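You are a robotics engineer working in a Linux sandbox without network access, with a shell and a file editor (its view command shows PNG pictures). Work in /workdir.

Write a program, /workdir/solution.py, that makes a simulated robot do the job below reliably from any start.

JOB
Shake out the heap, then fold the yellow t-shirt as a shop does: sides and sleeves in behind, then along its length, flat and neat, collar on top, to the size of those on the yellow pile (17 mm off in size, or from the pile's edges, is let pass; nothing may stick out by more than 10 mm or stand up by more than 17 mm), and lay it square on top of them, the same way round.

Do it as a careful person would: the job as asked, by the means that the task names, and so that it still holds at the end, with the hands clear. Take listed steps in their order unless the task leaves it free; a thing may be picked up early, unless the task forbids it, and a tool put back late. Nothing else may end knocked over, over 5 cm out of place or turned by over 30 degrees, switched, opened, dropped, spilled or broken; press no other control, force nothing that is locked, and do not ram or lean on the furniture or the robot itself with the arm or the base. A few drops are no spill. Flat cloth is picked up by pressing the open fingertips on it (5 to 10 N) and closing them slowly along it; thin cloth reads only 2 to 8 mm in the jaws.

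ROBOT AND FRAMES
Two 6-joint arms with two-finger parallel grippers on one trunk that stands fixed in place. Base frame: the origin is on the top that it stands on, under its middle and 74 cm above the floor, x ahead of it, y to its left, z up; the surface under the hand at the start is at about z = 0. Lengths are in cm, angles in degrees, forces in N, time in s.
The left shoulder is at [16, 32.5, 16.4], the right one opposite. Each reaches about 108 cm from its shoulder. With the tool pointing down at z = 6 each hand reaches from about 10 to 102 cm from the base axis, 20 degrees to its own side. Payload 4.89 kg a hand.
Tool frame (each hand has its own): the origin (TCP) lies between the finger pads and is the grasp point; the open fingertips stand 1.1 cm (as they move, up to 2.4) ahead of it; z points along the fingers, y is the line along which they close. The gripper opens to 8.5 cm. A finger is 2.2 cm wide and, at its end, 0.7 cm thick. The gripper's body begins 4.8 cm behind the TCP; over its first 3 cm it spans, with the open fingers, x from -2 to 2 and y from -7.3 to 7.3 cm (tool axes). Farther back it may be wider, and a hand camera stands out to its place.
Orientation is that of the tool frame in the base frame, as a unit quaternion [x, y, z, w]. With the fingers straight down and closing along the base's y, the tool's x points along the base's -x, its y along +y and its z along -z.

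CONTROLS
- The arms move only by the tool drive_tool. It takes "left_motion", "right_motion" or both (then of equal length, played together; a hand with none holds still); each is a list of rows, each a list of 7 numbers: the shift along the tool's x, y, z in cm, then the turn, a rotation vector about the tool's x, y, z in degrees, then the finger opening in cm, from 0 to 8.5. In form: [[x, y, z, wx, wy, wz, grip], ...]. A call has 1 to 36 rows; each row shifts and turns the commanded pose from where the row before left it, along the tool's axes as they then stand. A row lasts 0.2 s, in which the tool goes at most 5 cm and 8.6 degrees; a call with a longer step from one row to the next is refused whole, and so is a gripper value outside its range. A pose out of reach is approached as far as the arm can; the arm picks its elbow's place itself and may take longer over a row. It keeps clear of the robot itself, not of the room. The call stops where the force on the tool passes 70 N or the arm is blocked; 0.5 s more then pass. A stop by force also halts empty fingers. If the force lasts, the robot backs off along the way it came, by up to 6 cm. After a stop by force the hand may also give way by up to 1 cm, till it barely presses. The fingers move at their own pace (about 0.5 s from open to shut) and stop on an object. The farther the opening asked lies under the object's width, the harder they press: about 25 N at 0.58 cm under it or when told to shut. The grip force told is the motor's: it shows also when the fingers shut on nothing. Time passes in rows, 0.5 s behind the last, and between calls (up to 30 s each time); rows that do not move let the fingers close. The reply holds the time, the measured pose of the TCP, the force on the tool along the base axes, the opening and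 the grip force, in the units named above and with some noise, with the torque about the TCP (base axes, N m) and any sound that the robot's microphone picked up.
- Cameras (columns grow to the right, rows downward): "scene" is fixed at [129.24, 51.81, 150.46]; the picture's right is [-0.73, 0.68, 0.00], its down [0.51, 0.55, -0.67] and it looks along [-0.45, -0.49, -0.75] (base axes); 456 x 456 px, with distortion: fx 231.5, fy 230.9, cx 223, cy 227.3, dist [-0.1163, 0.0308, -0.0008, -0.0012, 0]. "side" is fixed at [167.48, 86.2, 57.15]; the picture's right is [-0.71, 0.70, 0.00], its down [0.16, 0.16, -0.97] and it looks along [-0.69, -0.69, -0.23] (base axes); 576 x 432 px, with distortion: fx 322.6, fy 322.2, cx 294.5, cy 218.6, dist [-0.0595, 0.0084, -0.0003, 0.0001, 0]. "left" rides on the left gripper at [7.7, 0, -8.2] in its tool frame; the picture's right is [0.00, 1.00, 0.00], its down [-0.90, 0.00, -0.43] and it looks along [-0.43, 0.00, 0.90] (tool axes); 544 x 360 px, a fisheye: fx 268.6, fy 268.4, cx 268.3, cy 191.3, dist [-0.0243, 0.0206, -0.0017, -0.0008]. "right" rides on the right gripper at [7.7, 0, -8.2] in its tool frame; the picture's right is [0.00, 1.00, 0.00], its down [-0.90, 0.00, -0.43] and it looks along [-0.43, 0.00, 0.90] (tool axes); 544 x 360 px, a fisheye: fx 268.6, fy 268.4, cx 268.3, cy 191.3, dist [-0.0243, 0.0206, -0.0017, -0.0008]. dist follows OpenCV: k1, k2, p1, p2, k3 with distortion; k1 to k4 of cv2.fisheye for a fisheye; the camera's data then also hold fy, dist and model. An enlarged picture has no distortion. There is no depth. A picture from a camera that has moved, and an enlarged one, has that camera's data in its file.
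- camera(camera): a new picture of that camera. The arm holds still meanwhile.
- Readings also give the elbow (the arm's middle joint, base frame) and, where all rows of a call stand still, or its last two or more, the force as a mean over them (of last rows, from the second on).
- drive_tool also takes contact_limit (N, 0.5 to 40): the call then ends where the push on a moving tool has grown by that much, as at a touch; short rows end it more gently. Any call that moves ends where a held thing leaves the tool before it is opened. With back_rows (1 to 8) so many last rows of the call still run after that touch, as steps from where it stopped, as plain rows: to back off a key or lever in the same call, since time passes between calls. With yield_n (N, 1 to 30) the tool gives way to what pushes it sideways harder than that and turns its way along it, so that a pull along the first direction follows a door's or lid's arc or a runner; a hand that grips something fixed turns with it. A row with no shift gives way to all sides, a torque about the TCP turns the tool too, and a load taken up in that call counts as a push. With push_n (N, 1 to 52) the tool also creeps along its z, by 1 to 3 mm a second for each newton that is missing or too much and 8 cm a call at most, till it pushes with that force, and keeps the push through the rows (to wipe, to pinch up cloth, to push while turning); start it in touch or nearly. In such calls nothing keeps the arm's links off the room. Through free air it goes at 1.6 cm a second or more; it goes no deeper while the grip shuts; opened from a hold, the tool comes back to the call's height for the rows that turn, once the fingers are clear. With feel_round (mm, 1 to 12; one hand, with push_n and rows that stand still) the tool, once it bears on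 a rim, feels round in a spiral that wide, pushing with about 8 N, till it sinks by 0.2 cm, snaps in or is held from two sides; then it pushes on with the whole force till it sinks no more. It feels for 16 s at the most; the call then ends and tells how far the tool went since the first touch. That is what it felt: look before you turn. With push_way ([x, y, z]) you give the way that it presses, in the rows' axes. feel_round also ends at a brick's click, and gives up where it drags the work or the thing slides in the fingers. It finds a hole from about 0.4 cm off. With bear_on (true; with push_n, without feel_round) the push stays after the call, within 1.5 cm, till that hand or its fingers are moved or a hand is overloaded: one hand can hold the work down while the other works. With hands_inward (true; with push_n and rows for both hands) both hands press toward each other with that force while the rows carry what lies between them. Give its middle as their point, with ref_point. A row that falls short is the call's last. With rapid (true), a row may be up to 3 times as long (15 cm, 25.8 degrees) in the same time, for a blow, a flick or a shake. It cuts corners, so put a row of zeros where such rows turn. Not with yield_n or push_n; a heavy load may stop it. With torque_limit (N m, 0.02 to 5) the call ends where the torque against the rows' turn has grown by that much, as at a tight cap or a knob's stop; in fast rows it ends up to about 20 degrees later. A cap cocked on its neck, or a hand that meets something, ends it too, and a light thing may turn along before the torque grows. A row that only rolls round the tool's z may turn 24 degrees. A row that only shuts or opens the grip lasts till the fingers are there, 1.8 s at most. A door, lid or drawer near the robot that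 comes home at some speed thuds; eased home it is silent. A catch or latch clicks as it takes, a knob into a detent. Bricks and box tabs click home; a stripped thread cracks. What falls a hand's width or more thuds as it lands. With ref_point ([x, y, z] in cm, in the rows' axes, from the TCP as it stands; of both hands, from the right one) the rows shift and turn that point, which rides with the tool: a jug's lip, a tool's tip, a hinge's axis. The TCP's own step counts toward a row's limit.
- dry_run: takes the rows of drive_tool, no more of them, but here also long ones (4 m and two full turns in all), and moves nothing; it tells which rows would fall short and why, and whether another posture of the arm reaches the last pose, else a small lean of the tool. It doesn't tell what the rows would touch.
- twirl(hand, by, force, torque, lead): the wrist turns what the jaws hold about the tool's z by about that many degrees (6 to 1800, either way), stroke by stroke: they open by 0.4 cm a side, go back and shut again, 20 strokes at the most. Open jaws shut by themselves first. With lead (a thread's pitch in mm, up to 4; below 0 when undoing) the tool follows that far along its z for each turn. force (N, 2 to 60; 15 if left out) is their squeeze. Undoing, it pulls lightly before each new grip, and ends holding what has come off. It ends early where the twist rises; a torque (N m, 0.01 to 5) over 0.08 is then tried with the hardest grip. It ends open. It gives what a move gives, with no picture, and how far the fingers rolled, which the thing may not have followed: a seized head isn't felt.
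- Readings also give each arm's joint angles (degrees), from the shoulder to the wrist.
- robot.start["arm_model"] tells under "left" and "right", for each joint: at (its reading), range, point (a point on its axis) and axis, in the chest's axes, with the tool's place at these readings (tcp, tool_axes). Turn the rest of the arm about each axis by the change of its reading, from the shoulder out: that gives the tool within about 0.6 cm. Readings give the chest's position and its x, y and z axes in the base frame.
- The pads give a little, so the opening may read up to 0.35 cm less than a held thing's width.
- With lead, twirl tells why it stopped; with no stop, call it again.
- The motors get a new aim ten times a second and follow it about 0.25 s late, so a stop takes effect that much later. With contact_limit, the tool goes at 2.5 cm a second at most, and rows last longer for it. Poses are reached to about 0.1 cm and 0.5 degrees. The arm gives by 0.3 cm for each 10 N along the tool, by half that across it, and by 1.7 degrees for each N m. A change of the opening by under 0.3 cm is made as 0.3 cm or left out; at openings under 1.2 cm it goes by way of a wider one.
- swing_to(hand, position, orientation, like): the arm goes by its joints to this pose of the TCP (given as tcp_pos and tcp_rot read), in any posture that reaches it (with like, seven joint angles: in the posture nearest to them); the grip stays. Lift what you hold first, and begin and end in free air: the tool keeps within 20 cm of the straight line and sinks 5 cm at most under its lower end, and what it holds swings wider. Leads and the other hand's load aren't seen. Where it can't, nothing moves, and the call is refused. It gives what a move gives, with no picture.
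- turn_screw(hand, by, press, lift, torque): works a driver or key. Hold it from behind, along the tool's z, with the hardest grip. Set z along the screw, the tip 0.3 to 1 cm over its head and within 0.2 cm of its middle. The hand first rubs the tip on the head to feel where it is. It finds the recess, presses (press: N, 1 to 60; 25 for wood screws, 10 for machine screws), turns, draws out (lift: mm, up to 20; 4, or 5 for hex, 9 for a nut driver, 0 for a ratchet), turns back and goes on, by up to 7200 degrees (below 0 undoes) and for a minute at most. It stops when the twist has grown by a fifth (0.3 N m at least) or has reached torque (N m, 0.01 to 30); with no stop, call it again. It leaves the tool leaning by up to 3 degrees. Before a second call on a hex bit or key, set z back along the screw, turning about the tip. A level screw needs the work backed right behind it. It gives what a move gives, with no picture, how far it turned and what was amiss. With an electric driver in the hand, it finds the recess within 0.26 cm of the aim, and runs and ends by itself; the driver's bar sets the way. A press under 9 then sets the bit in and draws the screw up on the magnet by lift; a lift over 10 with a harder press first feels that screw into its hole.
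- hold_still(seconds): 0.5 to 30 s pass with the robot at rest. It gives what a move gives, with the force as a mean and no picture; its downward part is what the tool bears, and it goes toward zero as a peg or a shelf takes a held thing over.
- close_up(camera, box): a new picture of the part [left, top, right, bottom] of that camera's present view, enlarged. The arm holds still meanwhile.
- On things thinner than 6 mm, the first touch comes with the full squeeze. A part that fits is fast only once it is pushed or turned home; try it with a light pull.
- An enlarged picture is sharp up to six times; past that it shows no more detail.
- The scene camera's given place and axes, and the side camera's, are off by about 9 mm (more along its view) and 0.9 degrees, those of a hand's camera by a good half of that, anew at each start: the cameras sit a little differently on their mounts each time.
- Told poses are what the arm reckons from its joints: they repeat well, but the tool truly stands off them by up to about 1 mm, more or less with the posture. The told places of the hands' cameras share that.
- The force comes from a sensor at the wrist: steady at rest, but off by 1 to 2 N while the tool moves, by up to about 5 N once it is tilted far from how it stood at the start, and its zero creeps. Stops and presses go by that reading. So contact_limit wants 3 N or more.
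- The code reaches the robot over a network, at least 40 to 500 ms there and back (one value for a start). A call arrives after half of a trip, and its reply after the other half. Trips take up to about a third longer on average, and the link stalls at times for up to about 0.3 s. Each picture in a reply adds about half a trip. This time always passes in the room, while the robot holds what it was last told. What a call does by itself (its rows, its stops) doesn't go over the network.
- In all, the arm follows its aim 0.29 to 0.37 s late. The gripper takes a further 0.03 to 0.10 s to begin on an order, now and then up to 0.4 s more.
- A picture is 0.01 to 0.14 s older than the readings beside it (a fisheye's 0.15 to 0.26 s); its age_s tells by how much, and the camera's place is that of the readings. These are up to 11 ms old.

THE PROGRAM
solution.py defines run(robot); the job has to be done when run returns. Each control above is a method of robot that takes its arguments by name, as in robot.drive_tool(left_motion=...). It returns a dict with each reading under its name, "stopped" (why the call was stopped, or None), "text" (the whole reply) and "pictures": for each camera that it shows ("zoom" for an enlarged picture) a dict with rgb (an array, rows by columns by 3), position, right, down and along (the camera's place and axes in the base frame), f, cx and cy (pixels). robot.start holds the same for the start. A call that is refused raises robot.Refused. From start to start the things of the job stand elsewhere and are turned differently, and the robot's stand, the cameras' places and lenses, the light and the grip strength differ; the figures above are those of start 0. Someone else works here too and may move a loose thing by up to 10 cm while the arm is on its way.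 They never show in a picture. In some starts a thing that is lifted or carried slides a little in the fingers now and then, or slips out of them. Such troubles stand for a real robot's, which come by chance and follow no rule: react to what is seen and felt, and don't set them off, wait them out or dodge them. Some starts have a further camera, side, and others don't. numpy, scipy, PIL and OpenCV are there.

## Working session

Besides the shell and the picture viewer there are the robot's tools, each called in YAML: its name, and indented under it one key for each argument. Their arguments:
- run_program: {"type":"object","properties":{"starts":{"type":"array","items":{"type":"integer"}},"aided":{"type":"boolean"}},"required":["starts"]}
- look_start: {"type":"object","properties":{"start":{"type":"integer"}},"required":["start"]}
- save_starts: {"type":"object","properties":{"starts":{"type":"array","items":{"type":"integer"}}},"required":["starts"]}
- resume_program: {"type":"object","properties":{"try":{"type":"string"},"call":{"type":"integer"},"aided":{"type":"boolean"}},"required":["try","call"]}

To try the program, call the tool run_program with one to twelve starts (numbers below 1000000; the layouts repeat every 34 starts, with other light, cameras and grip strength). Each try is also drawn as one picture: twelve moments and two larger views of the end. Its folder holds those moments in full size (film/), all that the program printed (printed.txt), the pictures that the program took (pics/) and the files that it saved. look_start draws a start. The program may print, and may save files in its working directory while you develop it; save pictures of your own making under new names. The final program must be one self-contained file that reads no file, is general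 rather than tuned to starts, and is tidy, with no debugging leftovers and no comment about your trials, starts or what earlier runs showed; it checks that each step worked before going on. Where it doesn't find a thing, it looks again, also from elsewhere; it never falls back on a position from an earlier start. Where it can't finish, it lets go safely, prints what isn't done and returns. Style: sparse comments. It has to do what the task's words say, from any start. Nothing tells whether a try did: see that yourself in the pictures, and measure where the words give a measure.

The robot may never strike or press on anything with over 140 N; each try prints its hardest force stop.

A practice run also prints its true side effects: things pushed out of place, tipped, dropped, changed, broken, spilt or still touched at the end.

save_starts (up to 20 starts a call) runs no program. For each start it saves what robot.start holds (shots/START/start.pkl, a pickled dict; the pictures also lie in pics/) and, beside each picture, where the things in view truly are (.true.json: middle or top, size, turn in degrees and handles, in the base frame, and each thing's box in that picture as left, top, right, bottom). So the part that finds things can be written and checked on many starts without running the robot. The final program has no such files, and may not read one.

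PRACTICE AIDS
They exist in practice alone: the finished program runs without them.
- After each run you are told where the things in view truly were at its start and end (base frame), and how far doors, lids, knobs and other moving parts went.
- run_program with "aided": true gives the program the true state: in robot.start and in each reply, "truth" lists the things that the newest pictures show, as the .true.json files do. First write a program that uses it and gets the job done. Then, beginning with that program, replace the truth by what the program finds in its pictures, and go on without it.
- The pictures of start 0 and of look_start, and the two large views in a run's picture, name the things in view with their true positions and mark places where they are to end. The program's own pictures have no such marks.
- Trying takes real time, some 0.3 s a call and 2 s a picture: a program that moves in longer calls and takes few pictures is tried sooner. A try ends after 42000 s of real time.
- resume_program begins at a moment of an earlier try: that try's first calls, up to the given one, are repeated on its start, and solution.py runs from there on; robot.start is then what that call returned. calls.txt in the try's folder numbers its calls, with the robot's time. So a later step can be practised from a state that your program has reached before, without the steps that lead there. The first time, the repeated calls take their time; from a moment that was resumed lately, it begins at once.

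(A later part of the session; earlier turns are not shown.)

View /workdir/view/g.png

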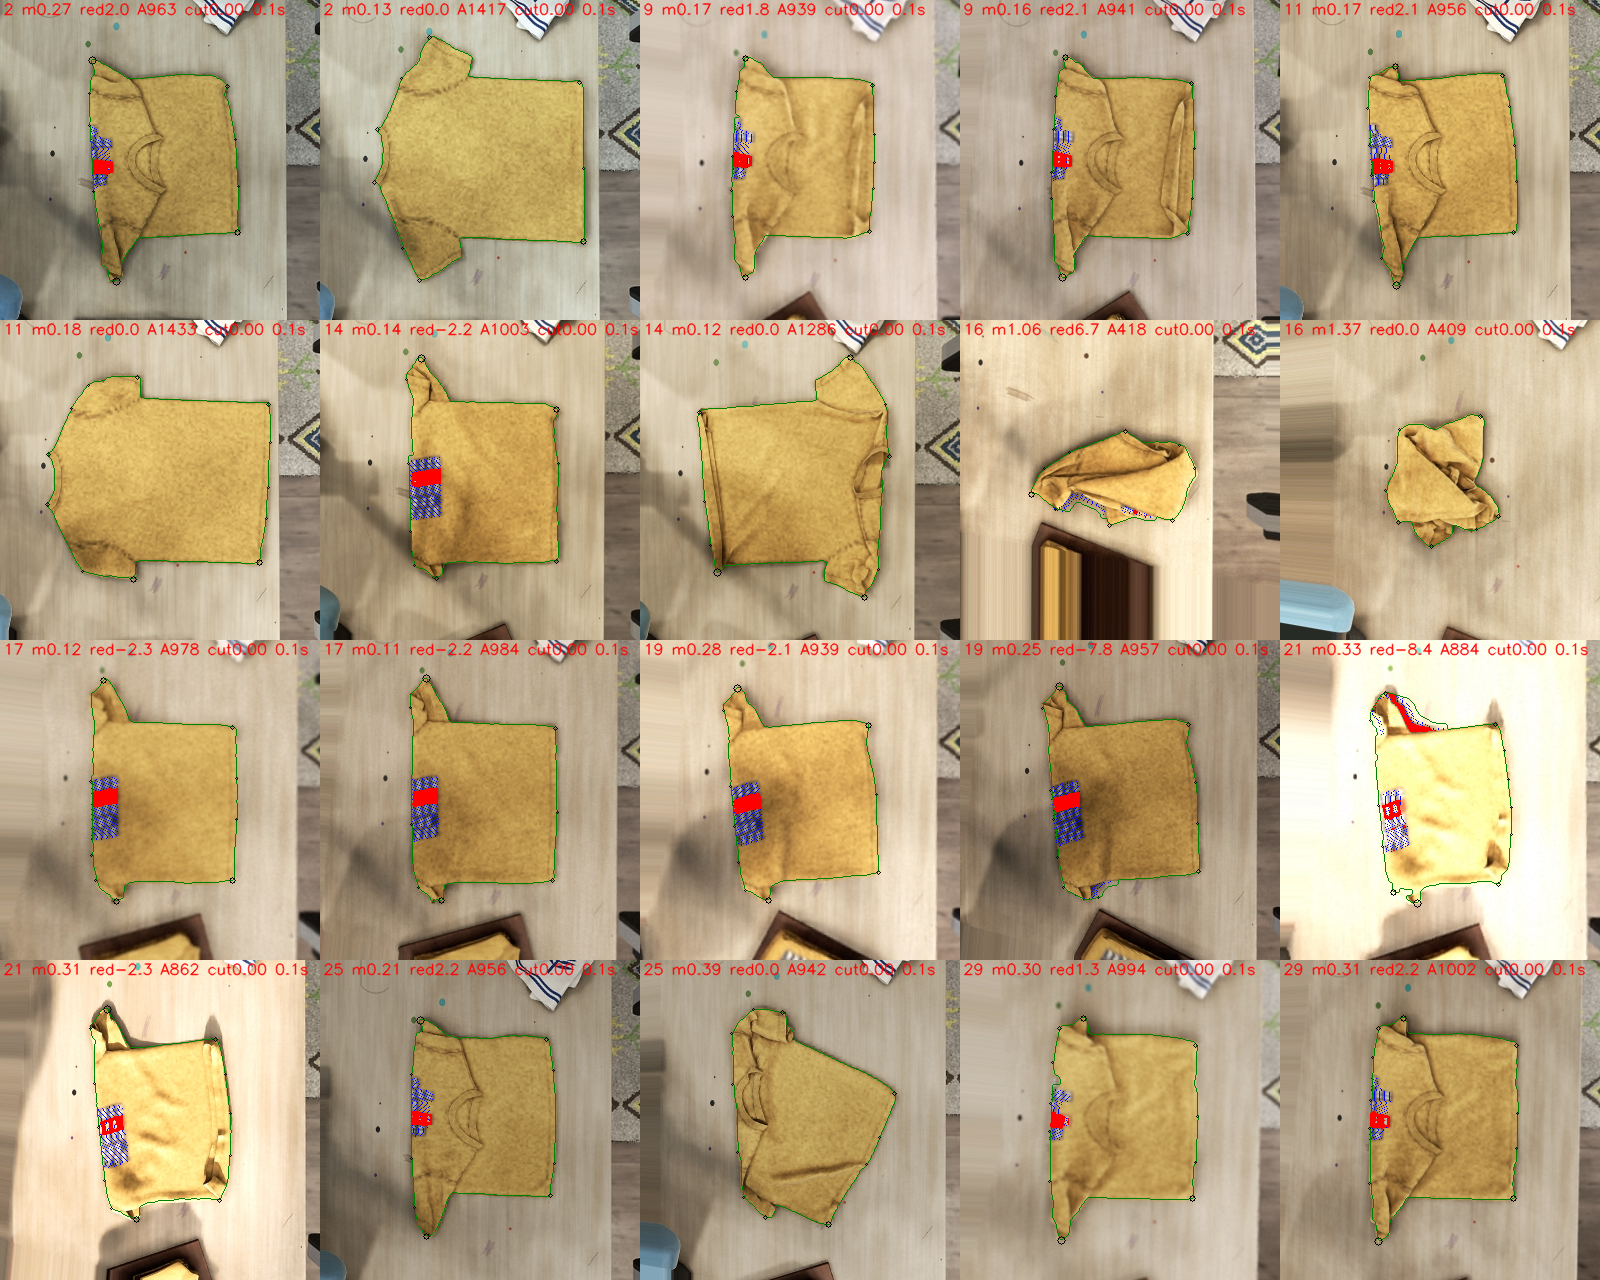

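```bash
cd /workdir; ls; ls src tools exp runs; wc -l src/*; cat src/a_head.py src/b_kin.py src/c_rig.py
```

```text
exp
pics
runs
shots
solution.py
src
start0
tools
view
exp:
cam2.py
e1.py
e2.py
e3.py
e4.py
e5.py
f1.py
f2.py
f3.py
fl.py

runs:
003_start9
004_start9
005_start21
005_start29
005_start9
006_start0
006_start1
006_start12
006_start15
006_start17
006_start18
006_start2
006_start20
006_start27
006_start28
006_start32
006_start9
007_start11
007_start14
007_start16
007_start17
007_start19
007_start2
007_start21
007_start25
007_start29
007_start9
008_start2
009_start2
010_start2
011_start2

src:
a_head.py
b_kin.py
c_rig.py
d_view.py
dev.py
e_hands.py
f_scene.py
g_paths.py
h_places.py
i_eyes.py

tools:
build.sh
cam.py
camdata.py
fake.py
grid.py
keys.py
lib.py
mast.py
montage0.py
montage1.py
relief.py
scn.py
show.py
t1.py
tdry.py
tk.py
top.py
   49 src/a_head.py
   82 src/b_kin.py
  132 src/c_rig.py
  173 src/d_view.py
   36 src/dev.py
  161 src/e_hands.py
  121 src/f_scene.py
  113 src/g_paths.py
  136 src/h_places.py
  211 src/i_eyes.py
 1214 total
"""Shakes out a heaped t-shirt, folds it as a shop does and lays it on the pile. Lengths are in cm."""
import itertools
import math

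import cv2
import numpy as np
from scipy import ndimage
from scipy.optimize import least_squares
from scipy.spatial import cKDTree
from scipy.spatial.transform import Rotation

HANDS = ("left", "right")
OTHER = {"left": "right", "right": "left"}
UP = np.array([0.0, 0.0, 1.0])


def unit(v):
    v = np.asarray(v, float)
    return v / np.maximum(np.linalg.norm(v, axis=-1, keepdims=True), 1e-9)


def dist(a, b):
    return float(np.linalg.norm(np.asarray(a, float) - b))


def heading(deg):
    return np.array([math.cos(math.radians(deg)), math.sin(math.radians(deg))])


def bearing(v):
    return math.degrees(math.atan2(v[1], v[0]))


def wrap(deg):
    return (deg + 180.0) % 360.0 - 180.0


def perp(v):
    return np.array([-v[1], v[0]])


def at(xy, z):
    return np.array([xy[0], xy[1], z], float)


def tool(yaw, lean=(0.0, 0.0)):
    """Fingers down, the camera looking along yaw; lean (degrees along x, y) tips the wrist that way."""
    upright = Rotation.from_euler("z", yaw, degrees=True).as_matrix() @ np.diag([-1.0, 1.0, -1.0])
    return Rotation.from_rotvec([-lean[1], lean[0], 0.0], degrees=True).as_matrix() @ upright


# ---------------------------------------------------------------- arm geometry

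UPPER, FORE, OFFSET, WRIST, FLANGE = 42.5, 39.2, 13.4, 10.0, 24.2
MAST = np.array([[[0, 0, 0], [0, 0, 6]], [[-7, 0, 10], [4, 0, 10]], [[0, 0, 8], [-15, 0, 78]],
                 [[-13, 0, 78], [-13, 0, 90]]], float)
MAST_RADII = np.array([5.5, 4.5, 2.5, 6.0])
MAST_SLACK = np.array([0.5, 0.5, 1.0, 1.5, 2.0, 2.5, 2.5, 2.5, 2.5])
LINK_RADII = np.array([7.5, 7.5, 5.5, 6.0, 4.5, 4.2, 4.2, 4.2, 2.2, 2.5, 1.5])


def segment_gaps(a, b):
    """Distances between the segments a (..., m, 2, dim) and b (..., n, 2, dim), as (..., m, n)."""
    a, b = (np.moveaxis(x, (-2, -1), (0, 1)).astype(np.float32, order="C") for x in (a[..., :, None, :, :], b[..., None, :, :, :]))
    u, v, w = a[1] - a[0], b[1] - b[0], [p - q for p, q in zip(a[0], b[0])]
    uu, vv, uv, uw, vw = (sum(p * q for p, q in zip(x, y)) for x, y in ((u, u), (v, v), (u, v), (u, w), (v, w)))
    s = np.clip((uv * vw - vv * uw) / np.maximum(uu * vv - uv * uv, 1e-3), 0, 1)
    t = np.clip((uv * s + vw) / (vv + 1e-6), 0, 1)
    s = np.clip((uv * t - uw) / (uu + 1e-6), 0, 1)
    return np.sqrt(sum((z + s * x - t * y) ** 2 for x, y, z in zip(u, v, w)))


class Arm:
    """Closed-form posture (elbow up) of one arm, with its links as capsules."""

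    def __init__(self, start, hand):
        model = start["arm_model"][hand]
        self.base = np.array(model["point"][0]) + start["chest position"]
        self.side = model["axis"][0][2]
        self.limits = np.delete(np.array(model["range"]), 2, axis=0)

    def solve(self, pos, rot):
        """For arrays of poses: the joint angles, the links, and the room (cm) left by the arm's own limits."""
        x, y, z = rot[..., 0], rot[..., 1], rot[..., 2]
        wrist = pos - FLANGE * z
        d = wrist - self.base
        radius = np.hypot(d[..., 0], d[..., 1])
        az = np.arctan2(d[..., 1], d[..., 0]) - self.side * np.arcsin(np.minimum(OFFSET / (radius + 1e-9), 1))
        out = np.stack([np.cos(az), np.sin(az), 0 * az], -1)
        across = self.side * np.cross(UP, out)
        axis5 = self.side * unit(np.cross(z, across))
        elbow_end = d - WRIST * axis5
        r, h = (elbow_end * out).sum(-1), elbow_end[..., 2]
        span = np.hypot(r, h)
        bend = np.arccos(np.clip((span ** 2 - UPPER ** 2 - FORE ** 2) / (2 * UPPER * FORE), -1, 1))
        lift = np.arctan2(r, h) - np.arctan2(FORE * np.sin(bend), UPPER + FORE * np.cos(bend))
        joints = np.degrees(np.stack([
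            self.side * ((az + np.pi) % (2 * np.pi) - np.pi), lift, bend,
            lift + bend + np.arctan2(axis5[..., 2], (axis5 * out).sum(-1)),
            np.arccos(np.clip((z * across).sum(-1), -1, 1)),
            self.side * np.arctan2((axis5 * y).sum(-1), -(axis5 * x).sum(-1))], -1))
        base = self.base + 0 * pos
        elbow = base + UPPER * (np.sin(lift)[..., None] * out + np.cos(lift)[..., None] * UP)
        knuckle = wrist - WRIST * axis5
        lens = pos + 7.7 * x - 9.0 * z
        links = np.stack([np.stack(ends, -2) for ends in (
            (base - 16 * UP, base + UP), (base, base + 15 * across), (base + 13.8 * across, elbow + 13.8 * across),
            (elbow + 15 * across, elbow + across), (elbow + 0.7 * across, knuckle - 12.7 * across),
            (knuckle - 14 * across, knuckle), (knuckle - 1.5 * axis5, wrist), (wrist - 1.5 * z, pos - 10 * z),
            (lens - 2 * y, lens + 2 * y), (pos - 6 * z - 4.5 * y, pos - 6 * z + 4.5 * y), (pos - 4 * z, pos + z))], -3)
        joint_room = np.minimum(joints - self.limits[:, 0], self.limits[:, 1] - joints)
        joint_room[..., 4] = np.minimum(joints[..., 4], 180 - joints[..., 4]) - 15
        own = segment_gaps(links[..., :3, :, :], links[..., 5:, :, :]) - LINK_RADII[:3, None] - LINK_RADII[5:]
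        hand = segment_gaps(links[..., 4:5, :, :], links[..., 8:, :, :]) - LINK_RADII[4] - LINK_RADII[8:]
        mast = segment_gaps(MAST, links[..., 2:, :, :]) - MAST_RADII[:, None] - LINK_RADII[2:] + MAST_SLACK
        room = np.minimum.reduce([joint_room.min(-1) / 2, UPPER + FORE - span, radius - OFFSET - 3,
                                  own.min((-1, -2)), hand.min((-1, -2)), mast.min((-1, -2))])
        return joints, links, room


def arms_gap(links_a, links_b):
    return (segment_gaps(links_a, links_b) - LINK_RADII[:, None] - LINK_RADII).min((-1, -2))


def arms_gaps(links_a, links_b, far=6.5):
    """The gap for each of one arm's postures with each of the other's; wide gaps are not worked out."""
    means = [links.mean(0) for links in (links_a, links_b)]
    spread = [np.linalg.norm(links - mean, axis=-1).max((0, 2)) + LINK_RADII for links, mean in zip((links_a, links_b), means)]
    m, n = np.nonzero(segment_gaps(*means) - spread[0][:, None] - spread[1] < far)
    gaps = segment_gaps(links_a.swapaxes(0, 1)[m], links_b.swapaxes(0, 1)[n])
    return (gaps - (LINK_RADII[m] + LINK_RADII[n])[:, None, None]).min(0, initial=far)


# ---------------------------------------------------------------- motion

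class Trouble(Exception):
    """A step did not work."""


def pose(xy, z, yaw, grip, lean=(0.0, 0.0)):
    """A hand's state: place, yaw, lean along x and y, finger opening."""
    return np.array([xy[0], xy[1], z, yaw, lean[0], lean[1], grip], float)


def changed(state, shift=(0.0, 0.0), z=None, grip=None):
    state = state.copy()
    state[:len(shift)] += shift
    if z is not None:
        state[2] = z
    if grip is not None:
        state[6] = grip
    return state


def rotations(states):
    flat = states.reshape(-1, 7)
    lean = Rotation.from_rotvec(np.stack([-flat[:, 5], flat[:, 4], 0 * flat[:, 0]], -1), degrees=True)
    turn = Rotation.from_euler("z", flat[:, 3], degrees=True)
    return ((lean * turn).as_matrix() * [-1.0, 1.0, -1.0]).reshape(states.shape[:-1] + (3, 3))


def densify(keys, step=4.6, turn=8.0):
    """Key states (n, 2, 7) of both hands, the first where they stand, to one state a row."""
    steps = np.broadcast_to(step, len(keys) - 1)
    rows = []
    for a, b, length in zip(keys, keys[1:], steps):
        d = b - a
        count = max(np.linalg.norm(d[:, :3], axis=1).max() / length, np.linalg.norm(d[:, 3:6], axis=1).max() / turn, 1)
        count = math.ceil(count - 1e-6)
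        rows += [a + d * (k + 1) / count for k in range(count)]
    return np.array(rows)


class Rig:
    """Both arms, driven by states in the base frame."""

    def __init__(self, robot):
        self.robot = robot
        self.arms = [Arm(robot.start, hand) for hand in HANDS]
        self.random = np.random.default_rng(0)
        self.state = np.zeros((2, 7))
        self.state[:, 6] = [8.5 if robot.start[hand + "_width"] > 1.5 else 0.0 for hand in HANDS]
        self.read(robot.start)

    def read(self, reply):
        self.reply = reply
        for i, hand in enumerate(HANDS):
            rot = Rotation.from_quat(reply[hand + "_tcp_rot"]).as_matrix()
            lean = unit(-rot[:2, 2]) * math.degrees(math.acos(min(1.0, -rot[2, 2])))
            yaw = bearing(-(tool(0, lean) @ tool(0).T).T[:2] @ rot[:, 0])
            joints = reply[hand + "_joint angles"]
            near = self.arms[i].side * (joints[0] - joints[6])
            give = 0.03 * max(0.0, reply[hand + "_wrist_force"][2] - 2.0)
            place = np.array(reply[hand + "_tcp_pos"]) - give * UP
            self.state[i, :6] = [*place, near + wrap(yaw - near), *lean]
        return reply

    def width(self, i):
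        return self.reply[HANDS[i] + "_width"]

    def force(self, i):
        return np.array(self.reply[HANDS[i] + "_wrist_force"])

    def unwound(self, i, state):
        """The same state, with the yaw that lies within the wrist's range."""
        joints = self.arms[i].solve(state[:3], rotations(state))[0]
        near = self.arms[i].side * (joints[0] - joints[5])
        return np.array([*state[:3], near + wrap(state[3] - near), *state[4:]])

    def room(self, states):
        """The least clearance at each pair of states (..., 2, 7)."""
        solved = [arm.solve(states[..., i, :3], rotations(states[..., i, :])) for i, arm in enumerate(self.arms)]
        return np.minimum(np.minimum(solved[0][2], solved[1][2]), arms_gap(solved[0][1], solved[1][1]))

    def play(self, rows, **options):
        """Sends the states (n, 2, 7) as rows; returns why the robot stopped, or None."""
        states = np.concatenate([self.state[None], rows])
        rots = rotations(states)
        motion = {}
        for i, hand in enumerate(HANDS):
            if np.ptp(states[:, i], axis=0).max() > 1e-6:
                before = rots[:-1, i].transpose(0, 2, 1)
                shifts = np.einsum("nij,nj->ni", before, np.diff(states[:, i, :3], axis=0))
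                turns = Rotation.from_matrix(before @ rots[1:, i]).as_rotvec(degrees=True)
                motion[hand + "_motion"] = np.hstack([shifts, turns, np.clip(states[1:, i, 6:], 0, 8.5)])
        for first in range(0, len(rows) if motion else 0, 36):
            self.read(self.robot.drive_tool(**{k: m[first:first + 36].tolist() for k, m in motion.items()}, **options))
            self.state[:, 6] = rows[first:first + 36][-1, :, 6]
            if self.reply["stopped"]:
                return self.reply["stopped"]
        return None

    def follow(self, keys, step=4.6, turn=8.0, **options):
        return self.play(densify(np.concatenate([self.state[None], keys]), step, turn), **options)

    def route(self, goal, floor=17.0):
        """Key states that take the hands to the goal, clear of the robot and above what lies on the table."""
        begin, end = self.state.copy(), goal.copy()
        moving = np.abs(goal - self.state)[:, :6].max(1) > 1.0
        for states in (begin, end):
            states[moving, 2] = np.maximum(states[moving, 2], floor)
        need = min(3.5, self.room(np.array([self.state, begin, end, goal])).min() - 0.3)
        middles = [[], [np.array([end[0], begin[1]])], [np.array([begin[0], end[1]])]]
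        for attempt in range(240):
            if attempt >= len(middles):
                count = 1 + (attempt > 30) + (attempt > 120)
                vias = np.array([begin + (end - begin) * (k + 1) / (count + 1) for k in range(count)])
                for i in np.flatnonzero(moving):
                    for via in vias[:, i]:
                        base = self.arms[i].base[:2]
                        way = heading(bearing(via[:2] - base) + self.random.uniform(-30, 30))
                        via[:3] = at(base + way * self.random.uniform(25, 45), self.random.uniform(25, 50))
                middles.append(list(vias))
            keys = np.array([self.state, begin, *middles[attempt], end, goal])
            if self.room(densify(keys)).min() >= need:
                return keys[1:][np.abs(np.diff(keys, axis=0)).max((1, 2)) > 1e-6]
        raise Trouble("no free way for the arms")

    def travel(self, left=None, right=None, floor=17.0):
        goal = np.array([self.state[i] if s is None else self.unwound(i, s) for i, s in enumerate((left, right))])
        keys = self.route(goal, floor)
        if len(keys) and (self.follow(keys) or np.abs(self.state - goal)[:, :3].max() > 2.5):
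            raise Trouble("an arm did not get through")
```

```bash
cd /workdir; cat src/d_view.py src/e_hands.py src/f_scene.py
```

```text
# ---------------------------------------------------------------- pictures

class View:
    """A picture with its camera's place and lens."""

    def __init__(self, picture, hand=None):
        self.rgb = np.ascontiguousarray(picture["rgb"])
        self.hand = hand
        self.told_place = np.array(picture["position"], float)
        self.told_axes = np.array([picture[k] for k in ("right", "down", "along")], float)
        self.place, self.axes = self.told_place, self.told_axes
        self.focal = np.array([picture["f"], picture.get("fy", picture["f"])])
        self.centre = np.array([picture["cx"], picture["cy"]])
        self.fisheye = picture["dist"] if picture.get("model") == "fisheye" else None
        self.clear = np.ones(self.rgb.shape[:2], np.uint8)

    def remount(self, error):
        """Corrects the told pose by the mount's shift (cm) and turn (degrees), in the camera's axes."""
        self.place = self.told_place + error[:3] @ self.told_axes
        self.axes = Rotation.from_rotvec(error[3:], degrees=True).as_matrix() @ self.told_axes

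    def hide(self, links, radii):
        """Marks the pixels that these capsules cover."""
        height, width = self.clear.shape
        rays = self.rays(np.stack(np.meshgrid(np.arange(2, width, 5), np.arange(2, height, 5)), -1))
        length = np.minimum(self.place[2] / np.maximum(-rays[..., 2:], 1e-3), 200)
        sight = np.stack([self.place + rays, self.place + rays * length], -2)
        free = ((segment_gaps(sight, links) > radii).all(-1) & (rays @ self.axes[2] > 0.5)).astype(np.uint8)
        self.clear = cv2.resize(cv2.erode(free, np.ones((3, 3))), (width, height), interpolation=cv2.INTER_NEAREST)

    def _bend(self, angle):
        return angle * (1 + sum(k * angle ** (2 * n + 2) for n, k in enumerate(self.fisheye)))

    def pixels(self, points):
        return self.project((np.asarray(points, float) - self.place) @ self.axes.T)

    def project(self, local):
        off = np.maximum(np.hypot(local[..., 0], local[..., 1]), 1e-9)
        angle = np.minimum(np.arctan2(off, local[..., 2]), 1.45)
        scale = (np.tan(angle) if self.fisheye is None else self._bend(angle)) / off
        return self.centre + self.focal * local[..., :2] * scale[..., None]

    def rays(self, pixels):
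        flat = (np.asarray(pixels, float) - self.centre) / self.focal
        off = np.maximum(np.linalg.norm(flat, axis=-1), 1e-9)
        if self.fisheye is None:
            angle = np.arctan(off)
        else:
            angles = np.linspace(0, 1.45, 300)
            angle = np.interp(off, self._bend(angles), angles)
        return np.concatenate([flat * (np.sin(angle) / off)[..., None], np.cos(angle)[..., None]], -1) @ self.axes

    def flat(self, grid, z=0.0):
        """The picture laid on a level plane, and where on it the camera saw anything."""
        uv = self.pixels(grid.points(z)).astype(np.float32)
        return (cv2.remap(self.rgb, uv, None, cv2.INTER_LINEAR, borderMode=cv2.BORDER_REPLICATE),
                cv2.remap(self.clear, uv, None, cv2.INTER_NEAREST) > 0)


class Grid:
    """A square map of the table; its columns run along x and its rows along y."""

    def __init__(self, centre, half, cell):
        self.origin, self.cell, self.size = np.asarray(centre, float)[:2] - half, cell, int(round(2 * half / cell))

    def points(self, z=0.0):
        ticks = np.arange(self.size) * self.cell
        x, y = np.meshgrid(self.origin[0] + ticks, self.origin[1] + ticks)
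        return np.stack([x, y, z + 0 * x], -1)

    def xy(self, cells):
        return self.origin + np.asarray(cells, float) * self.cell

    def cells(self, xy):
        return (np.asarray(xy, float)[..., :2] - self.origin) / self.cell

    def sample(self, image, xy):
        cells = self.cells(xy).reshape(-1, 2)
        values = ndimage.map_coordinates(np.asarray(image, np.float32), cells.T[::-1], order=1, mode="nearest")
        return values.reshape(np.shape(xy)[:-1])

    def fill(self, polygon):
        mask = np.zeros((self.size, self.size), np.uint8)
        return cv2.fillPoly(mask, [np.round(self.cells(polygon) * 16).astype(np.int32)], 1, shift=4) > 0

    def blur(self, image, sigma):
        return cv2.GaussianBlur(np.asarray(image, np.float32), (0, 0), sigma / self.cell)

    def depth(self, mask):
        """The distance to the mask's edge, positive inside."""
        inside, outside = (cv2.distanceTransform(m.astype(np.uint8), cv2.DIST_L2, 5) for m in (mask, ~mask))
        return np.clip(inside - outside - np.where(mask, 0.5, -0.5), -1e3, 1e3) * self.cell

    def grow(self, mask, by):
        return self.depth(mask) > -by

    def close(self, mask, by):
        """Fills gaps up to twice that wide or, below zero, removes parts that thin."""
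        return self.grow(self.grow(mask, by), -by)

    def pieces(self, mask, least):
        """The mask's connected parts of at least that area, the largest first."""
        labels, count = ndimage.label(mask)
        areas = np.bincount(labels.ravel(), minlength=count + 1)[1:] * self.cell ** 2
        return [labels == k + 1 for k in np.argsort(-areas) if areas[k] >= least]

    def outline(self, mask):
        contours = cv2.findContours(mask.astype(np.uint8), cv2.RETR_EXTERNAL, cv2.CHAIN_APPROX_NONE)[0]
        return self.xy(max(contours, key=cv2.contourArea)[:, 0])


def blockers(arms, states, hand):
    """The robot's capsules that can stand in the way of that hand's camera, for states (..., 2, 7)."""
    links, radii = [np.broadcast_to(MAST, states.shape[:-2] + MAST.shape)], [MAST_RADII + 0.5]
    for i, arm in enumerate(arms):
        place, rot = states[..., i, :3], rotations(states[..., i, :])
        count = 7 if i == hand else 9
        links.append(arm.solve(place, rot)[1][..., :count, :, :])
        radii.append(LINK_RADII[:count] + 0.7)
        for side in (1, -1):
            joints = place[..., None, :] + np.array([[0, 4.8, 1.2], [0, 5.6, -3], [0, 4.5, -7.5]]) * [1, side, 1] @ rot.swapaxes(-1, -2)
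            links.append(np.stack([joints[..., :2, :], joints[..., 1:, :]], -3))
            radii.append([1.5, 2.3])
    return np.concatenate(links, -3), np.concatenate(radii)


def grey(rgb):
    return np.log(rgb.astype(np.float32).mean(-1) + 12)


def calibrate(views):
    """The mount errors of both hand cameras, from spots that several views share."""
    grid, sift, found = Grid((20, 0), 95, 0.25), cv2.SIFT_create(1500, contrastThreshold=0.012), []
    for view in views:
        rgb, seen = view.flat(grid)
        keys = sift.detect(cv2.cvtColor(rgb, cv2.COLOR_RGB2GRAY), grid.grow(seen, -2).astype(np.uint8))
        upright = [cv2.KeyPoint(*place, size, 0) for place, size in sorted({(k.pt, k.size) for k in keys if k.size < 14})]
        keys, marks = sift.compute(cv2.cvtColor(rgb, cv2.COLOR_RGB2GRAY), upright)
        spots = grid.xy([k.pt for k in keys] or np.zeros((0, 2))) - 0.25 * grid.cell
        found.append((unit(np.c_[spots, np.zeros(len(spots))] - view.place) @ view.axes.T, marks))
    pairs = []
    for a, b in itertools.combinations(range(len(views)), 2):
        if min(len(found[a][0]), len(found[b][0])) > 2:
            pairs += [(a, b, found[a][0][m.queryIdx], found[b][0][m.trainIdx])
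                      for m, n in cv2.BFMatcher().knnMatch(found[a][1], found[b][1], 2) if m.distance < 0.75 * n.distance]
    if len(pairs) < 30:
        return np.zeros((2, 6))
    first, second, ray_a, ray_b = (np.array(column) for column in zip(*pairs))

    def meet(errors):
        for view in views:
            view.remount(errors.reshape(2, 6)[view.hand])
        places, axes = np.array([v.place for v in views]), np.array([v.axes for v in views])
        u, v = np.einsum("ni,nij->nj", ray_a, axes[first]), np.einsum("ni,nij->nj", ray_b, axes[second])
        base, normal = places[second] - places[first], np.cross(u, v)
        reach = (np.cross(base, v) * normal).sum(-1) / ((normal ** 2).sum(-1) + 1e-9)
        return (base * unit(normal)).sum(-1) / np.maximum(reach, 20), places[first, 2] + reach * u[:, 2], reach

    errors = np.zeros(12)
    for gate, level in ((0.035, 0.0), (0.012, 1.2), (0.006, 0.5)):
        miss, height, reach = meet(errors)
        good = (np.abs(miss) < gate) & (reach > 25) & (height > -90)
        on_table = good & (np.abs(height) < level)

        def residuals(errors):
            miss, height, _ = meet(errors)
            return np.r_[miss[good] / 0.002, height[on_table] / 0.3, errors / 0.6]
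        errors = least_squares(residuals, errors, loss="soft_l1").x
    meet(errors)
    log("calibration", len(pairs), good.sum(), on_table.sum(), np.median(np.abs(miss[good])).round(4), errors.round(2))  # dev
    return errors.reshape(2, 6)


# ---------------------------------------------------------------- planning for two hands that hold cloth

REACH = 2.4
LEANS = np.array([(a, b) for a in range(-75, 76, 15) for b in range(-75, 76, 15) if math.hypot(a, b) < 80], float)
NUDGES = np.array(list(itertools.product((-10, -5, 0, 5, 10), repeat=2)), float)
FLIPS = list(itertools.product((0, 180), repeat=2))
TWISTS = list(itertools.product(range(0, 360, 30), repeat=2))


def finger_reach(opening):
    return math.sqrt(32.66 - (opening / 2 - 0.6) ** 2) - 3.3


def fingertips(states):
    return states[..., :3] + REACH * rotations(states)[..., 2]


def touching_corner(states):
    """Where a leaning fingertip meets the table, from its middle, in the tool's axes."""
    return -0.7 * np.tanh(4 * rotations(states)[..., 2, :1]) * [1, 0, 0]


def strain(room):
    return 0.15 * np.maximum(0, 6.5 - room) ** 2 + 40 * np.maximum(0, 3.3 - room)


class Path:
    """Marks for both hands: states whose places are the fingertips' and whose leans are only wished for."""

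    def __init__(self):
        self.marks, self.stages, self.weights = [], [], []

    def add(self, stage, tips, angle, grip=0.0, roll=(0.0, 0.0), weight=0.25):
        """The hands face each other along the angle, which points from the right one to the left."""
        splay = 12 * heading(angle)
        mark = np.array([[*tips[0], angle - 180, *(roll + splay), grip], [*tips[1], angle, *(roll - splay), grip]])
        last = self.marks[-1] if self.marks else mark
        count = math.ceil(max(np.linalg.norm(mark[:, :3] - last[:, :3], axis=1).max() / 11, 1))
        self.marks += [last + (mark - last) * (k + 1) / count for k in range(count)]
        self.stages += [stage] * count
        self.weights += [0.25] * (count - 1) + [weight]

    def hold(self, stage, centre, z, angle, gap, **options):
        reach = gap / 2 * heading(angle)
        self.add(stage, [at(centre + reach, z), at(centre - reach, z)], angle, **options)

    def carry(self, stage, centre, z, angle, gap):
        """Goes to that hold, turning the line between the hands on the way."""
        left, right = self.marks[-1][:, :3]
        begun = self.marks[-1][1, 3]
        begin = np.array([*(left + right) / 2, begun + wrap(bearing(left - right) - begun), dist(left, right)])
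        change = np.array([*centre, z, angle, gap]) - begin
        count = math.ceil(max(np.linalg.norm(change[:3]) + abs(change[3]) * gap / 115, abs(change[3]) / 2, 1) / 11)
        for share in np.arange(1, count + 1) / count:
            x, y, height, turn, apart = begin + change * [share, share, math.sqrt(share), share, share]
            self.hold(stage, np.array([x, y]), height, turn, apart)


class Plan:
    def __init__(self, cost, states=None, stages=(), twists=None):
        self.cost, self.states, self.stages, self.twists = cost, states, np.array(stages), twists

    def __getitem__(self, stage):
        return self.states[self.stages == stage].copy()


NO_PLAN = Plan(np.inf)


def cheapest_way(own, moves, pairs):
    """One choice a mark for each hand, at the least sum of their own, moving and shared costs."""
    if not pairs:
        return [np.array(x) for x in zip(*(cheapest_chain(own[i], moves[i]) for i in (0, 1)))]
    total, steps = own[0][0][:, None] + own[1][0] + pairs.get(0, 0), []
    for k in range(1, len(own[0])):
        first = total[:, None, :] + moves[0][k - 1][:, :, None]
        second = first.min(0)[:, :, None] + moves[1][k - 1][None]
        steps.append((first.argmin(0), second.argmin(1)))
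        total = second.min(1) + own[0][k][:, None] + own[1][k] + pairs.get(k, 0)
    chain = [np.unravel_index(total.argmin(), total.shape)]
    for first, second in steps[::-1]:
        right = second[chain[-1]]
        chain.append((first[chain[-1][0], right], right))
    return np.array([total.min()]), np.array(chain[::-1]).T


def cheapest_chain(own, moves):
    total, steps = own[0], []
    for cost, move in zip(own[1:], moves):
        steps.append((total[:, None] + move).argmin(0))
        total = (total[:, None] + move).min(0) + cost
    chain = [total.argmin()]
    for step in steps[::-1]:
        chain.append(step[chain[-1]])
    return total.min(), chain[::-1]


class Planner:
    """Leans and turns the hands along a path so that the arms keep clear of the robot and of the scene."""

    def __init__(self, rig, scene):
        self.rig, self.scene = rig, scene

    def options(self, i, path, twist, leans):
        """States, links, costs and costs of moving on, for leans (marks, n, 2) along and across the hand's yaw."""
        marks = np.array(path.marks)
        states = np.repeat(marks[:, i, None], leans.shape[1], axis=1)
        odd = wrap(2 * twist) / 2
        lifted = np.cumsum(~np.isin(path.stages, ("now", "above", "pinch"))) / (path.stages.count("lift") + 1e-9)
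        states[..., 3] += (twist - odd * np.minimum(lifted, 1))[:, None]
        yaw = np.radians(states[..., 3:4])
        states[..., 4:6] = leans * np.cos(yaw) + leans[..., ::-1] * [-1, 1] * np.sin(yaw)
        rots = rotations(states)
        states[..., :3] -= REACH * rots[..., 2]
        _, links, room = self.rig.arms[i].solve(states[..., :3], rots)
        cost = strain(np.minimum(room, self.scene.headroom(links) + 2.5))
        cost += np.array(path.weights)[:, None] * ((states[..., 4:6] - marks[:, i, None, 4:6]) ** 2).sum(-1) / 900
        cost += 1e3 * (np.isin(path.stages, ("above", "pinch"))[:, None] & (leans[..., 1] != 0))
        tops = np.stack([marks[:, 0, :3], marks[:, :, :3].mean(1), marks[:, 1, :3]], 1)
        curtain = segment_gaps(links[:, :, :4], np.stack([tops, tops * [1, 1, 0]], 2)[:, None]) - LINK_RADII[:4, None]
        cost += 0.1 * np.maximum(0, 3 - curtain.min((-1, -2))) ** 2
        jumps = np.linalg.norm(leans[:-1, :, None] - leans[1:, None], axis=-1)
        moves = (jumps / 40) ** 2 + 1e3 * (jumps > 22)
        return states, links, cost, moves

    def together(self, sides, bound):
        pairs = {}
        while True:
            costs, chain = cheapest_way([side[2] for side in sides], [side[3] for side in sides], pairs)
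            if costs.sum() >= bound:
                return np.inf, chain
            links = [side[1][np.arange(len(picks)), picks] for side, picks in zip(sides, chain)]
            tight = [k for k in np.flatnonzero(arms_gap(*links) < 6) if k not in pairs]
            if not tight:
                return costs.sum(), chain
            pairs.update({k: strain(arms_gaps(sides[0][1][k], sides[1][1][k])) for k in tight})

    def plans(self, path, twists, bound):
        """Plans for these turns of the two hands about their own axes, the cheapest first."""
        coarse = np.broadcast_to(LEANS, (len(path.marks), *LEANS.shape))
        sides = [{twist: self.options(i, path, twist, coarse) for twist in {pair[i] for pair in twists}} for i in (0, 1)]
        alone = [{twist: cheapest_chain(*side[2:])[0] for twist, side in choices.items()} for choices in sides]
        extra = {pair: sum(0.5 * abs(heading(t)[1]) + 0.3 * (abs(wrap(t)) > 90) for t in pair) for pair in twists}
        found = []
        for least, pair in sorted((alone[0][pair[0]] + alone[1][pair[1]] + extra[pair], pair) for pair in twists):
            cost, chain = self.together([sides[i][pair[i]] for i in (0, 1)], 2 * bound + 5) if least < 2 * bound else (np.inf, None)
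            if cost < np.inf:
                fine = [self.options(i, path, pair[i], LEANS[chain[i]][:, None] + NUDGES) for i in (0, 1)]
                cost, chain = self.together(fine, bound)
                states = np.stack([side[0][np.arange(len(picks)), picks] for side, picks in zip(fine, chain)], 1)
                if "pinch" in path.stages:
                    states[..., :3] -= np.einsum("khij,hj->khi", rotations(states), touching_corner(states[1]))
                if cost < bound and self.rig.room(densify(states)).min() > 2.8:
                    found.append(Plan(cost + extra[pair], states, path.stages, pair))
                    bound = min(bound, cost + 2.0 * (len(twists) > 4))
        return sorted(found, key=lambda plan: plan.cost)

    def fit(self, path, twists=FLIPS, bound=150.0):
        return (self.plans(path, twists, bound) + [NO_PLAN])[0]


# ---------------------------------------------------------------- the table and what lies on it

MAP = Grid((15, 0), 100, 0.5)


def find_table(views):
    """The corners of the rectangle whose edges all views agree on."""
    total, count = np.zeros((2, MAP.size, MAP.size), np.float32), np.zeros((MAP.size, MAP.size), np.float32)
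    for view in views:
        rgb, seen = view.flat(MAP)
        slopes = np.array(np.gradient(MAP.blur(grey(rgb), 0.5))[::-1])
        total += seen * slopes / (np.hypot(*slopes) + 0.015)
        count += seen
    edge, known = total / np.maximum(count, 2), count > 0
    ticks, best = np.arange(-120, 120, 0.5), (-np.inf, None)

    def evidence(angle):
        axes = np.array([heading(angle), heading(angle + 90)])
        turned = np.stack(np.meshgrid(ticks, ticks, indexing="ij"), -1) @ axes
        cells = MAP.cells(turned).astype(np.float32)
        x, y, seen = (cv2.remap(layer, cells, None, cv2.INTER_LINEAR) for layer in (*edge, known.astype(np.float32)))
        return axes, [np.abs(x * axes[0, 0] + y * axes[0, 1]), np.abs(x * axes[1, 0] + y * axes[1, 1]).T], [seen, seen.T]

    angles = np.arange(0, 90, 0.5)
    sharpness = [sum(np.sort((layer ** 2).sum(1))[-6:].sum() for layer in evidence(a)[1]) for a in angles]
    axes, layers, seen = evidence(angles[np.argmax(sharpness)])
    lines = []
    for layer in layers:
        profile = (layer ** 2).sum(1)
        peaks = np.flatnonzero(profile == ndimage.maximum_filter1d(profile, 7))
        peaks = peaks[np.argsort(-profile[peaks])]
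        lines += [peaks[ticks[peaks] < -2][:6], peaks[ticks[peaks] > 2][:6]]
    sums = [np.cumsum(ndimage.maximum_filter1d(layer, 3, axis=0) - 0.3 * s, axis=1) for layer, s in zip(layers, seen)]
    for a, b, c, d in itertools.product(*lines):
        score = (sums[0][[a, b], d] - sums[0][[a, b], c]).sum() + (sums[1][[c, d], b] - sums[1][[c, d], a]).sum()
        score -= 0.3 * (b - a + d - c)
        if score > best[0] and min(b - a, d - c) > 100:
            best = (score, ticks[[[a, c], [b, c], [b, d], [a, d]]] @ axes)
    log("table", best[0], best[1].round().tolist())  # dev
    if best[0] < 0:
        raise Trouble("the table's edges were not found")
    return best[1]


def colours(rgb, table):
    """What is yellow and what is red in a picture, told against the bare table in that picture."""
    if table.sum() < 100:
        return np.zeros((2, *table.shape), bool)
    red, green, blue = np.moveaxis(np.log(cv2.GaussianBlur(rgb, (0, 0), 0.8).astype(np.float32) + 8), -1, 0)
    yellow, red = green - blue - 0.8 * (red - green), red - green - 0.3 * (green - blue)
    bare = table & (yellow < np.percentile(yellow[table], 15) + 0.12)
    yellow, red = yellow - np.median(yellow[bare]), red - np.median(red[bare])
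    strong = yellow[table & (yellow > 0.16)]
    return yellow > max(0.12, 0.45 * np.median(strong) if len(strong) > 100 else 0.16), red > 0.11


def votes(masks, seen):
    """For each cell, the share of the views seeing it that put it in the mask."""
    return np.sum(np.array(masks) & seen, axis=0) / np.maximum(np.sum(seen, axis=0), 1)


def hull(points):
    return cv2.convexHull(np.asarray(points, np.float32))[:, 0].astype(float)


def find_things(views, table):
    """The footprints of the yellow things and of all others."""
    yellow, busy, seen = [], [], []
    for view in views:
        rgb, clear = view.flat(MAP, 2.0)
        clear &= MAP.grow(table, -2)
        yellow.append(ndimage.binary_fill_holes(MAP.close(colours(rgb, clear)[0], 1.5)))
        sharp = np.hypot(*np.gradient(grey(rgb))) > 0.06
        busy.append(MAP.blur(sharp & clear, 2.0) > 0.12 * MAP.blur(clear, 2.0))
        seen.append(clear)
    yellow = [MAP.fill(hull(MAP.outline(piece))) for piece in MAP.pieces(MAP.close(votes(yellow, seen) > 0.6, -1), 60)]
    busy = votes(busy, seen) > 0.8
    for piece in yellow:
        busy &= ~MAP.grow(piece, 6)
    others = MAP.pieces(MAP.close(MAP.close(busy, 2), -3), 50)
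    return yellow, [MAP.fill(hull(MAP.outline(piece))) for piece in others]


class Box:
    """A level rectangle with a front: the pile's top, whose collar lies along `way`."""

    def __init__(self, centre, way, length, width, top):
        self.centre, self.way, self.length, self.width, self.top = centre, way, length, width, top

    def corners(self, margin=0.0):
        signs = np.array([(1, 1), (-1, 1), (-1, -1), (1, -1)])
        return self.centre + signs * [self.length / 2 + margin, self.width / 2 + margin] @ [self.way, perp(self.way)]


class Scene:
    """The table and what has to be left alone on it."""

    def __init__(self, rig, table, others):
        self.table, self.others = table, others
        self.feet = [(arm.base[:2], 8.5) for arm in rig.arms] + [(np.zeros(2), 6.0)]
        self.set_pile(None)

    def set_pile(self, pile):
        self.pile = pile
        things = [(mask, 10.0) for mask in self.others]
        if pile:
            things.append((MAP.fill(pile.corners(1.5)), pile.top))
        free = self.table.copy()
        self.height = np.zeros(free.shape, np.float32)
        for mask, top in things:
            free &= ~mask
            self.height = np.maximum(self.height, np.clip(top + 1.5 * (MAP.depth(mask) + 1.5), 0, top))
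        for centre, radius in self.feet:
            free &= np.linalg.norm(MAP.points()[..., :2] - centre, axis=-1) > radius
        self.free = MAP.depth(free)

    def headroom(self, links):
        ends = links[..., 4:10, :, :]
        return (ends[..., 2] - LINK_RADII[4:10, None] - MAP.sample(self.height, ends[..., :2])).min((-1, -2))
```

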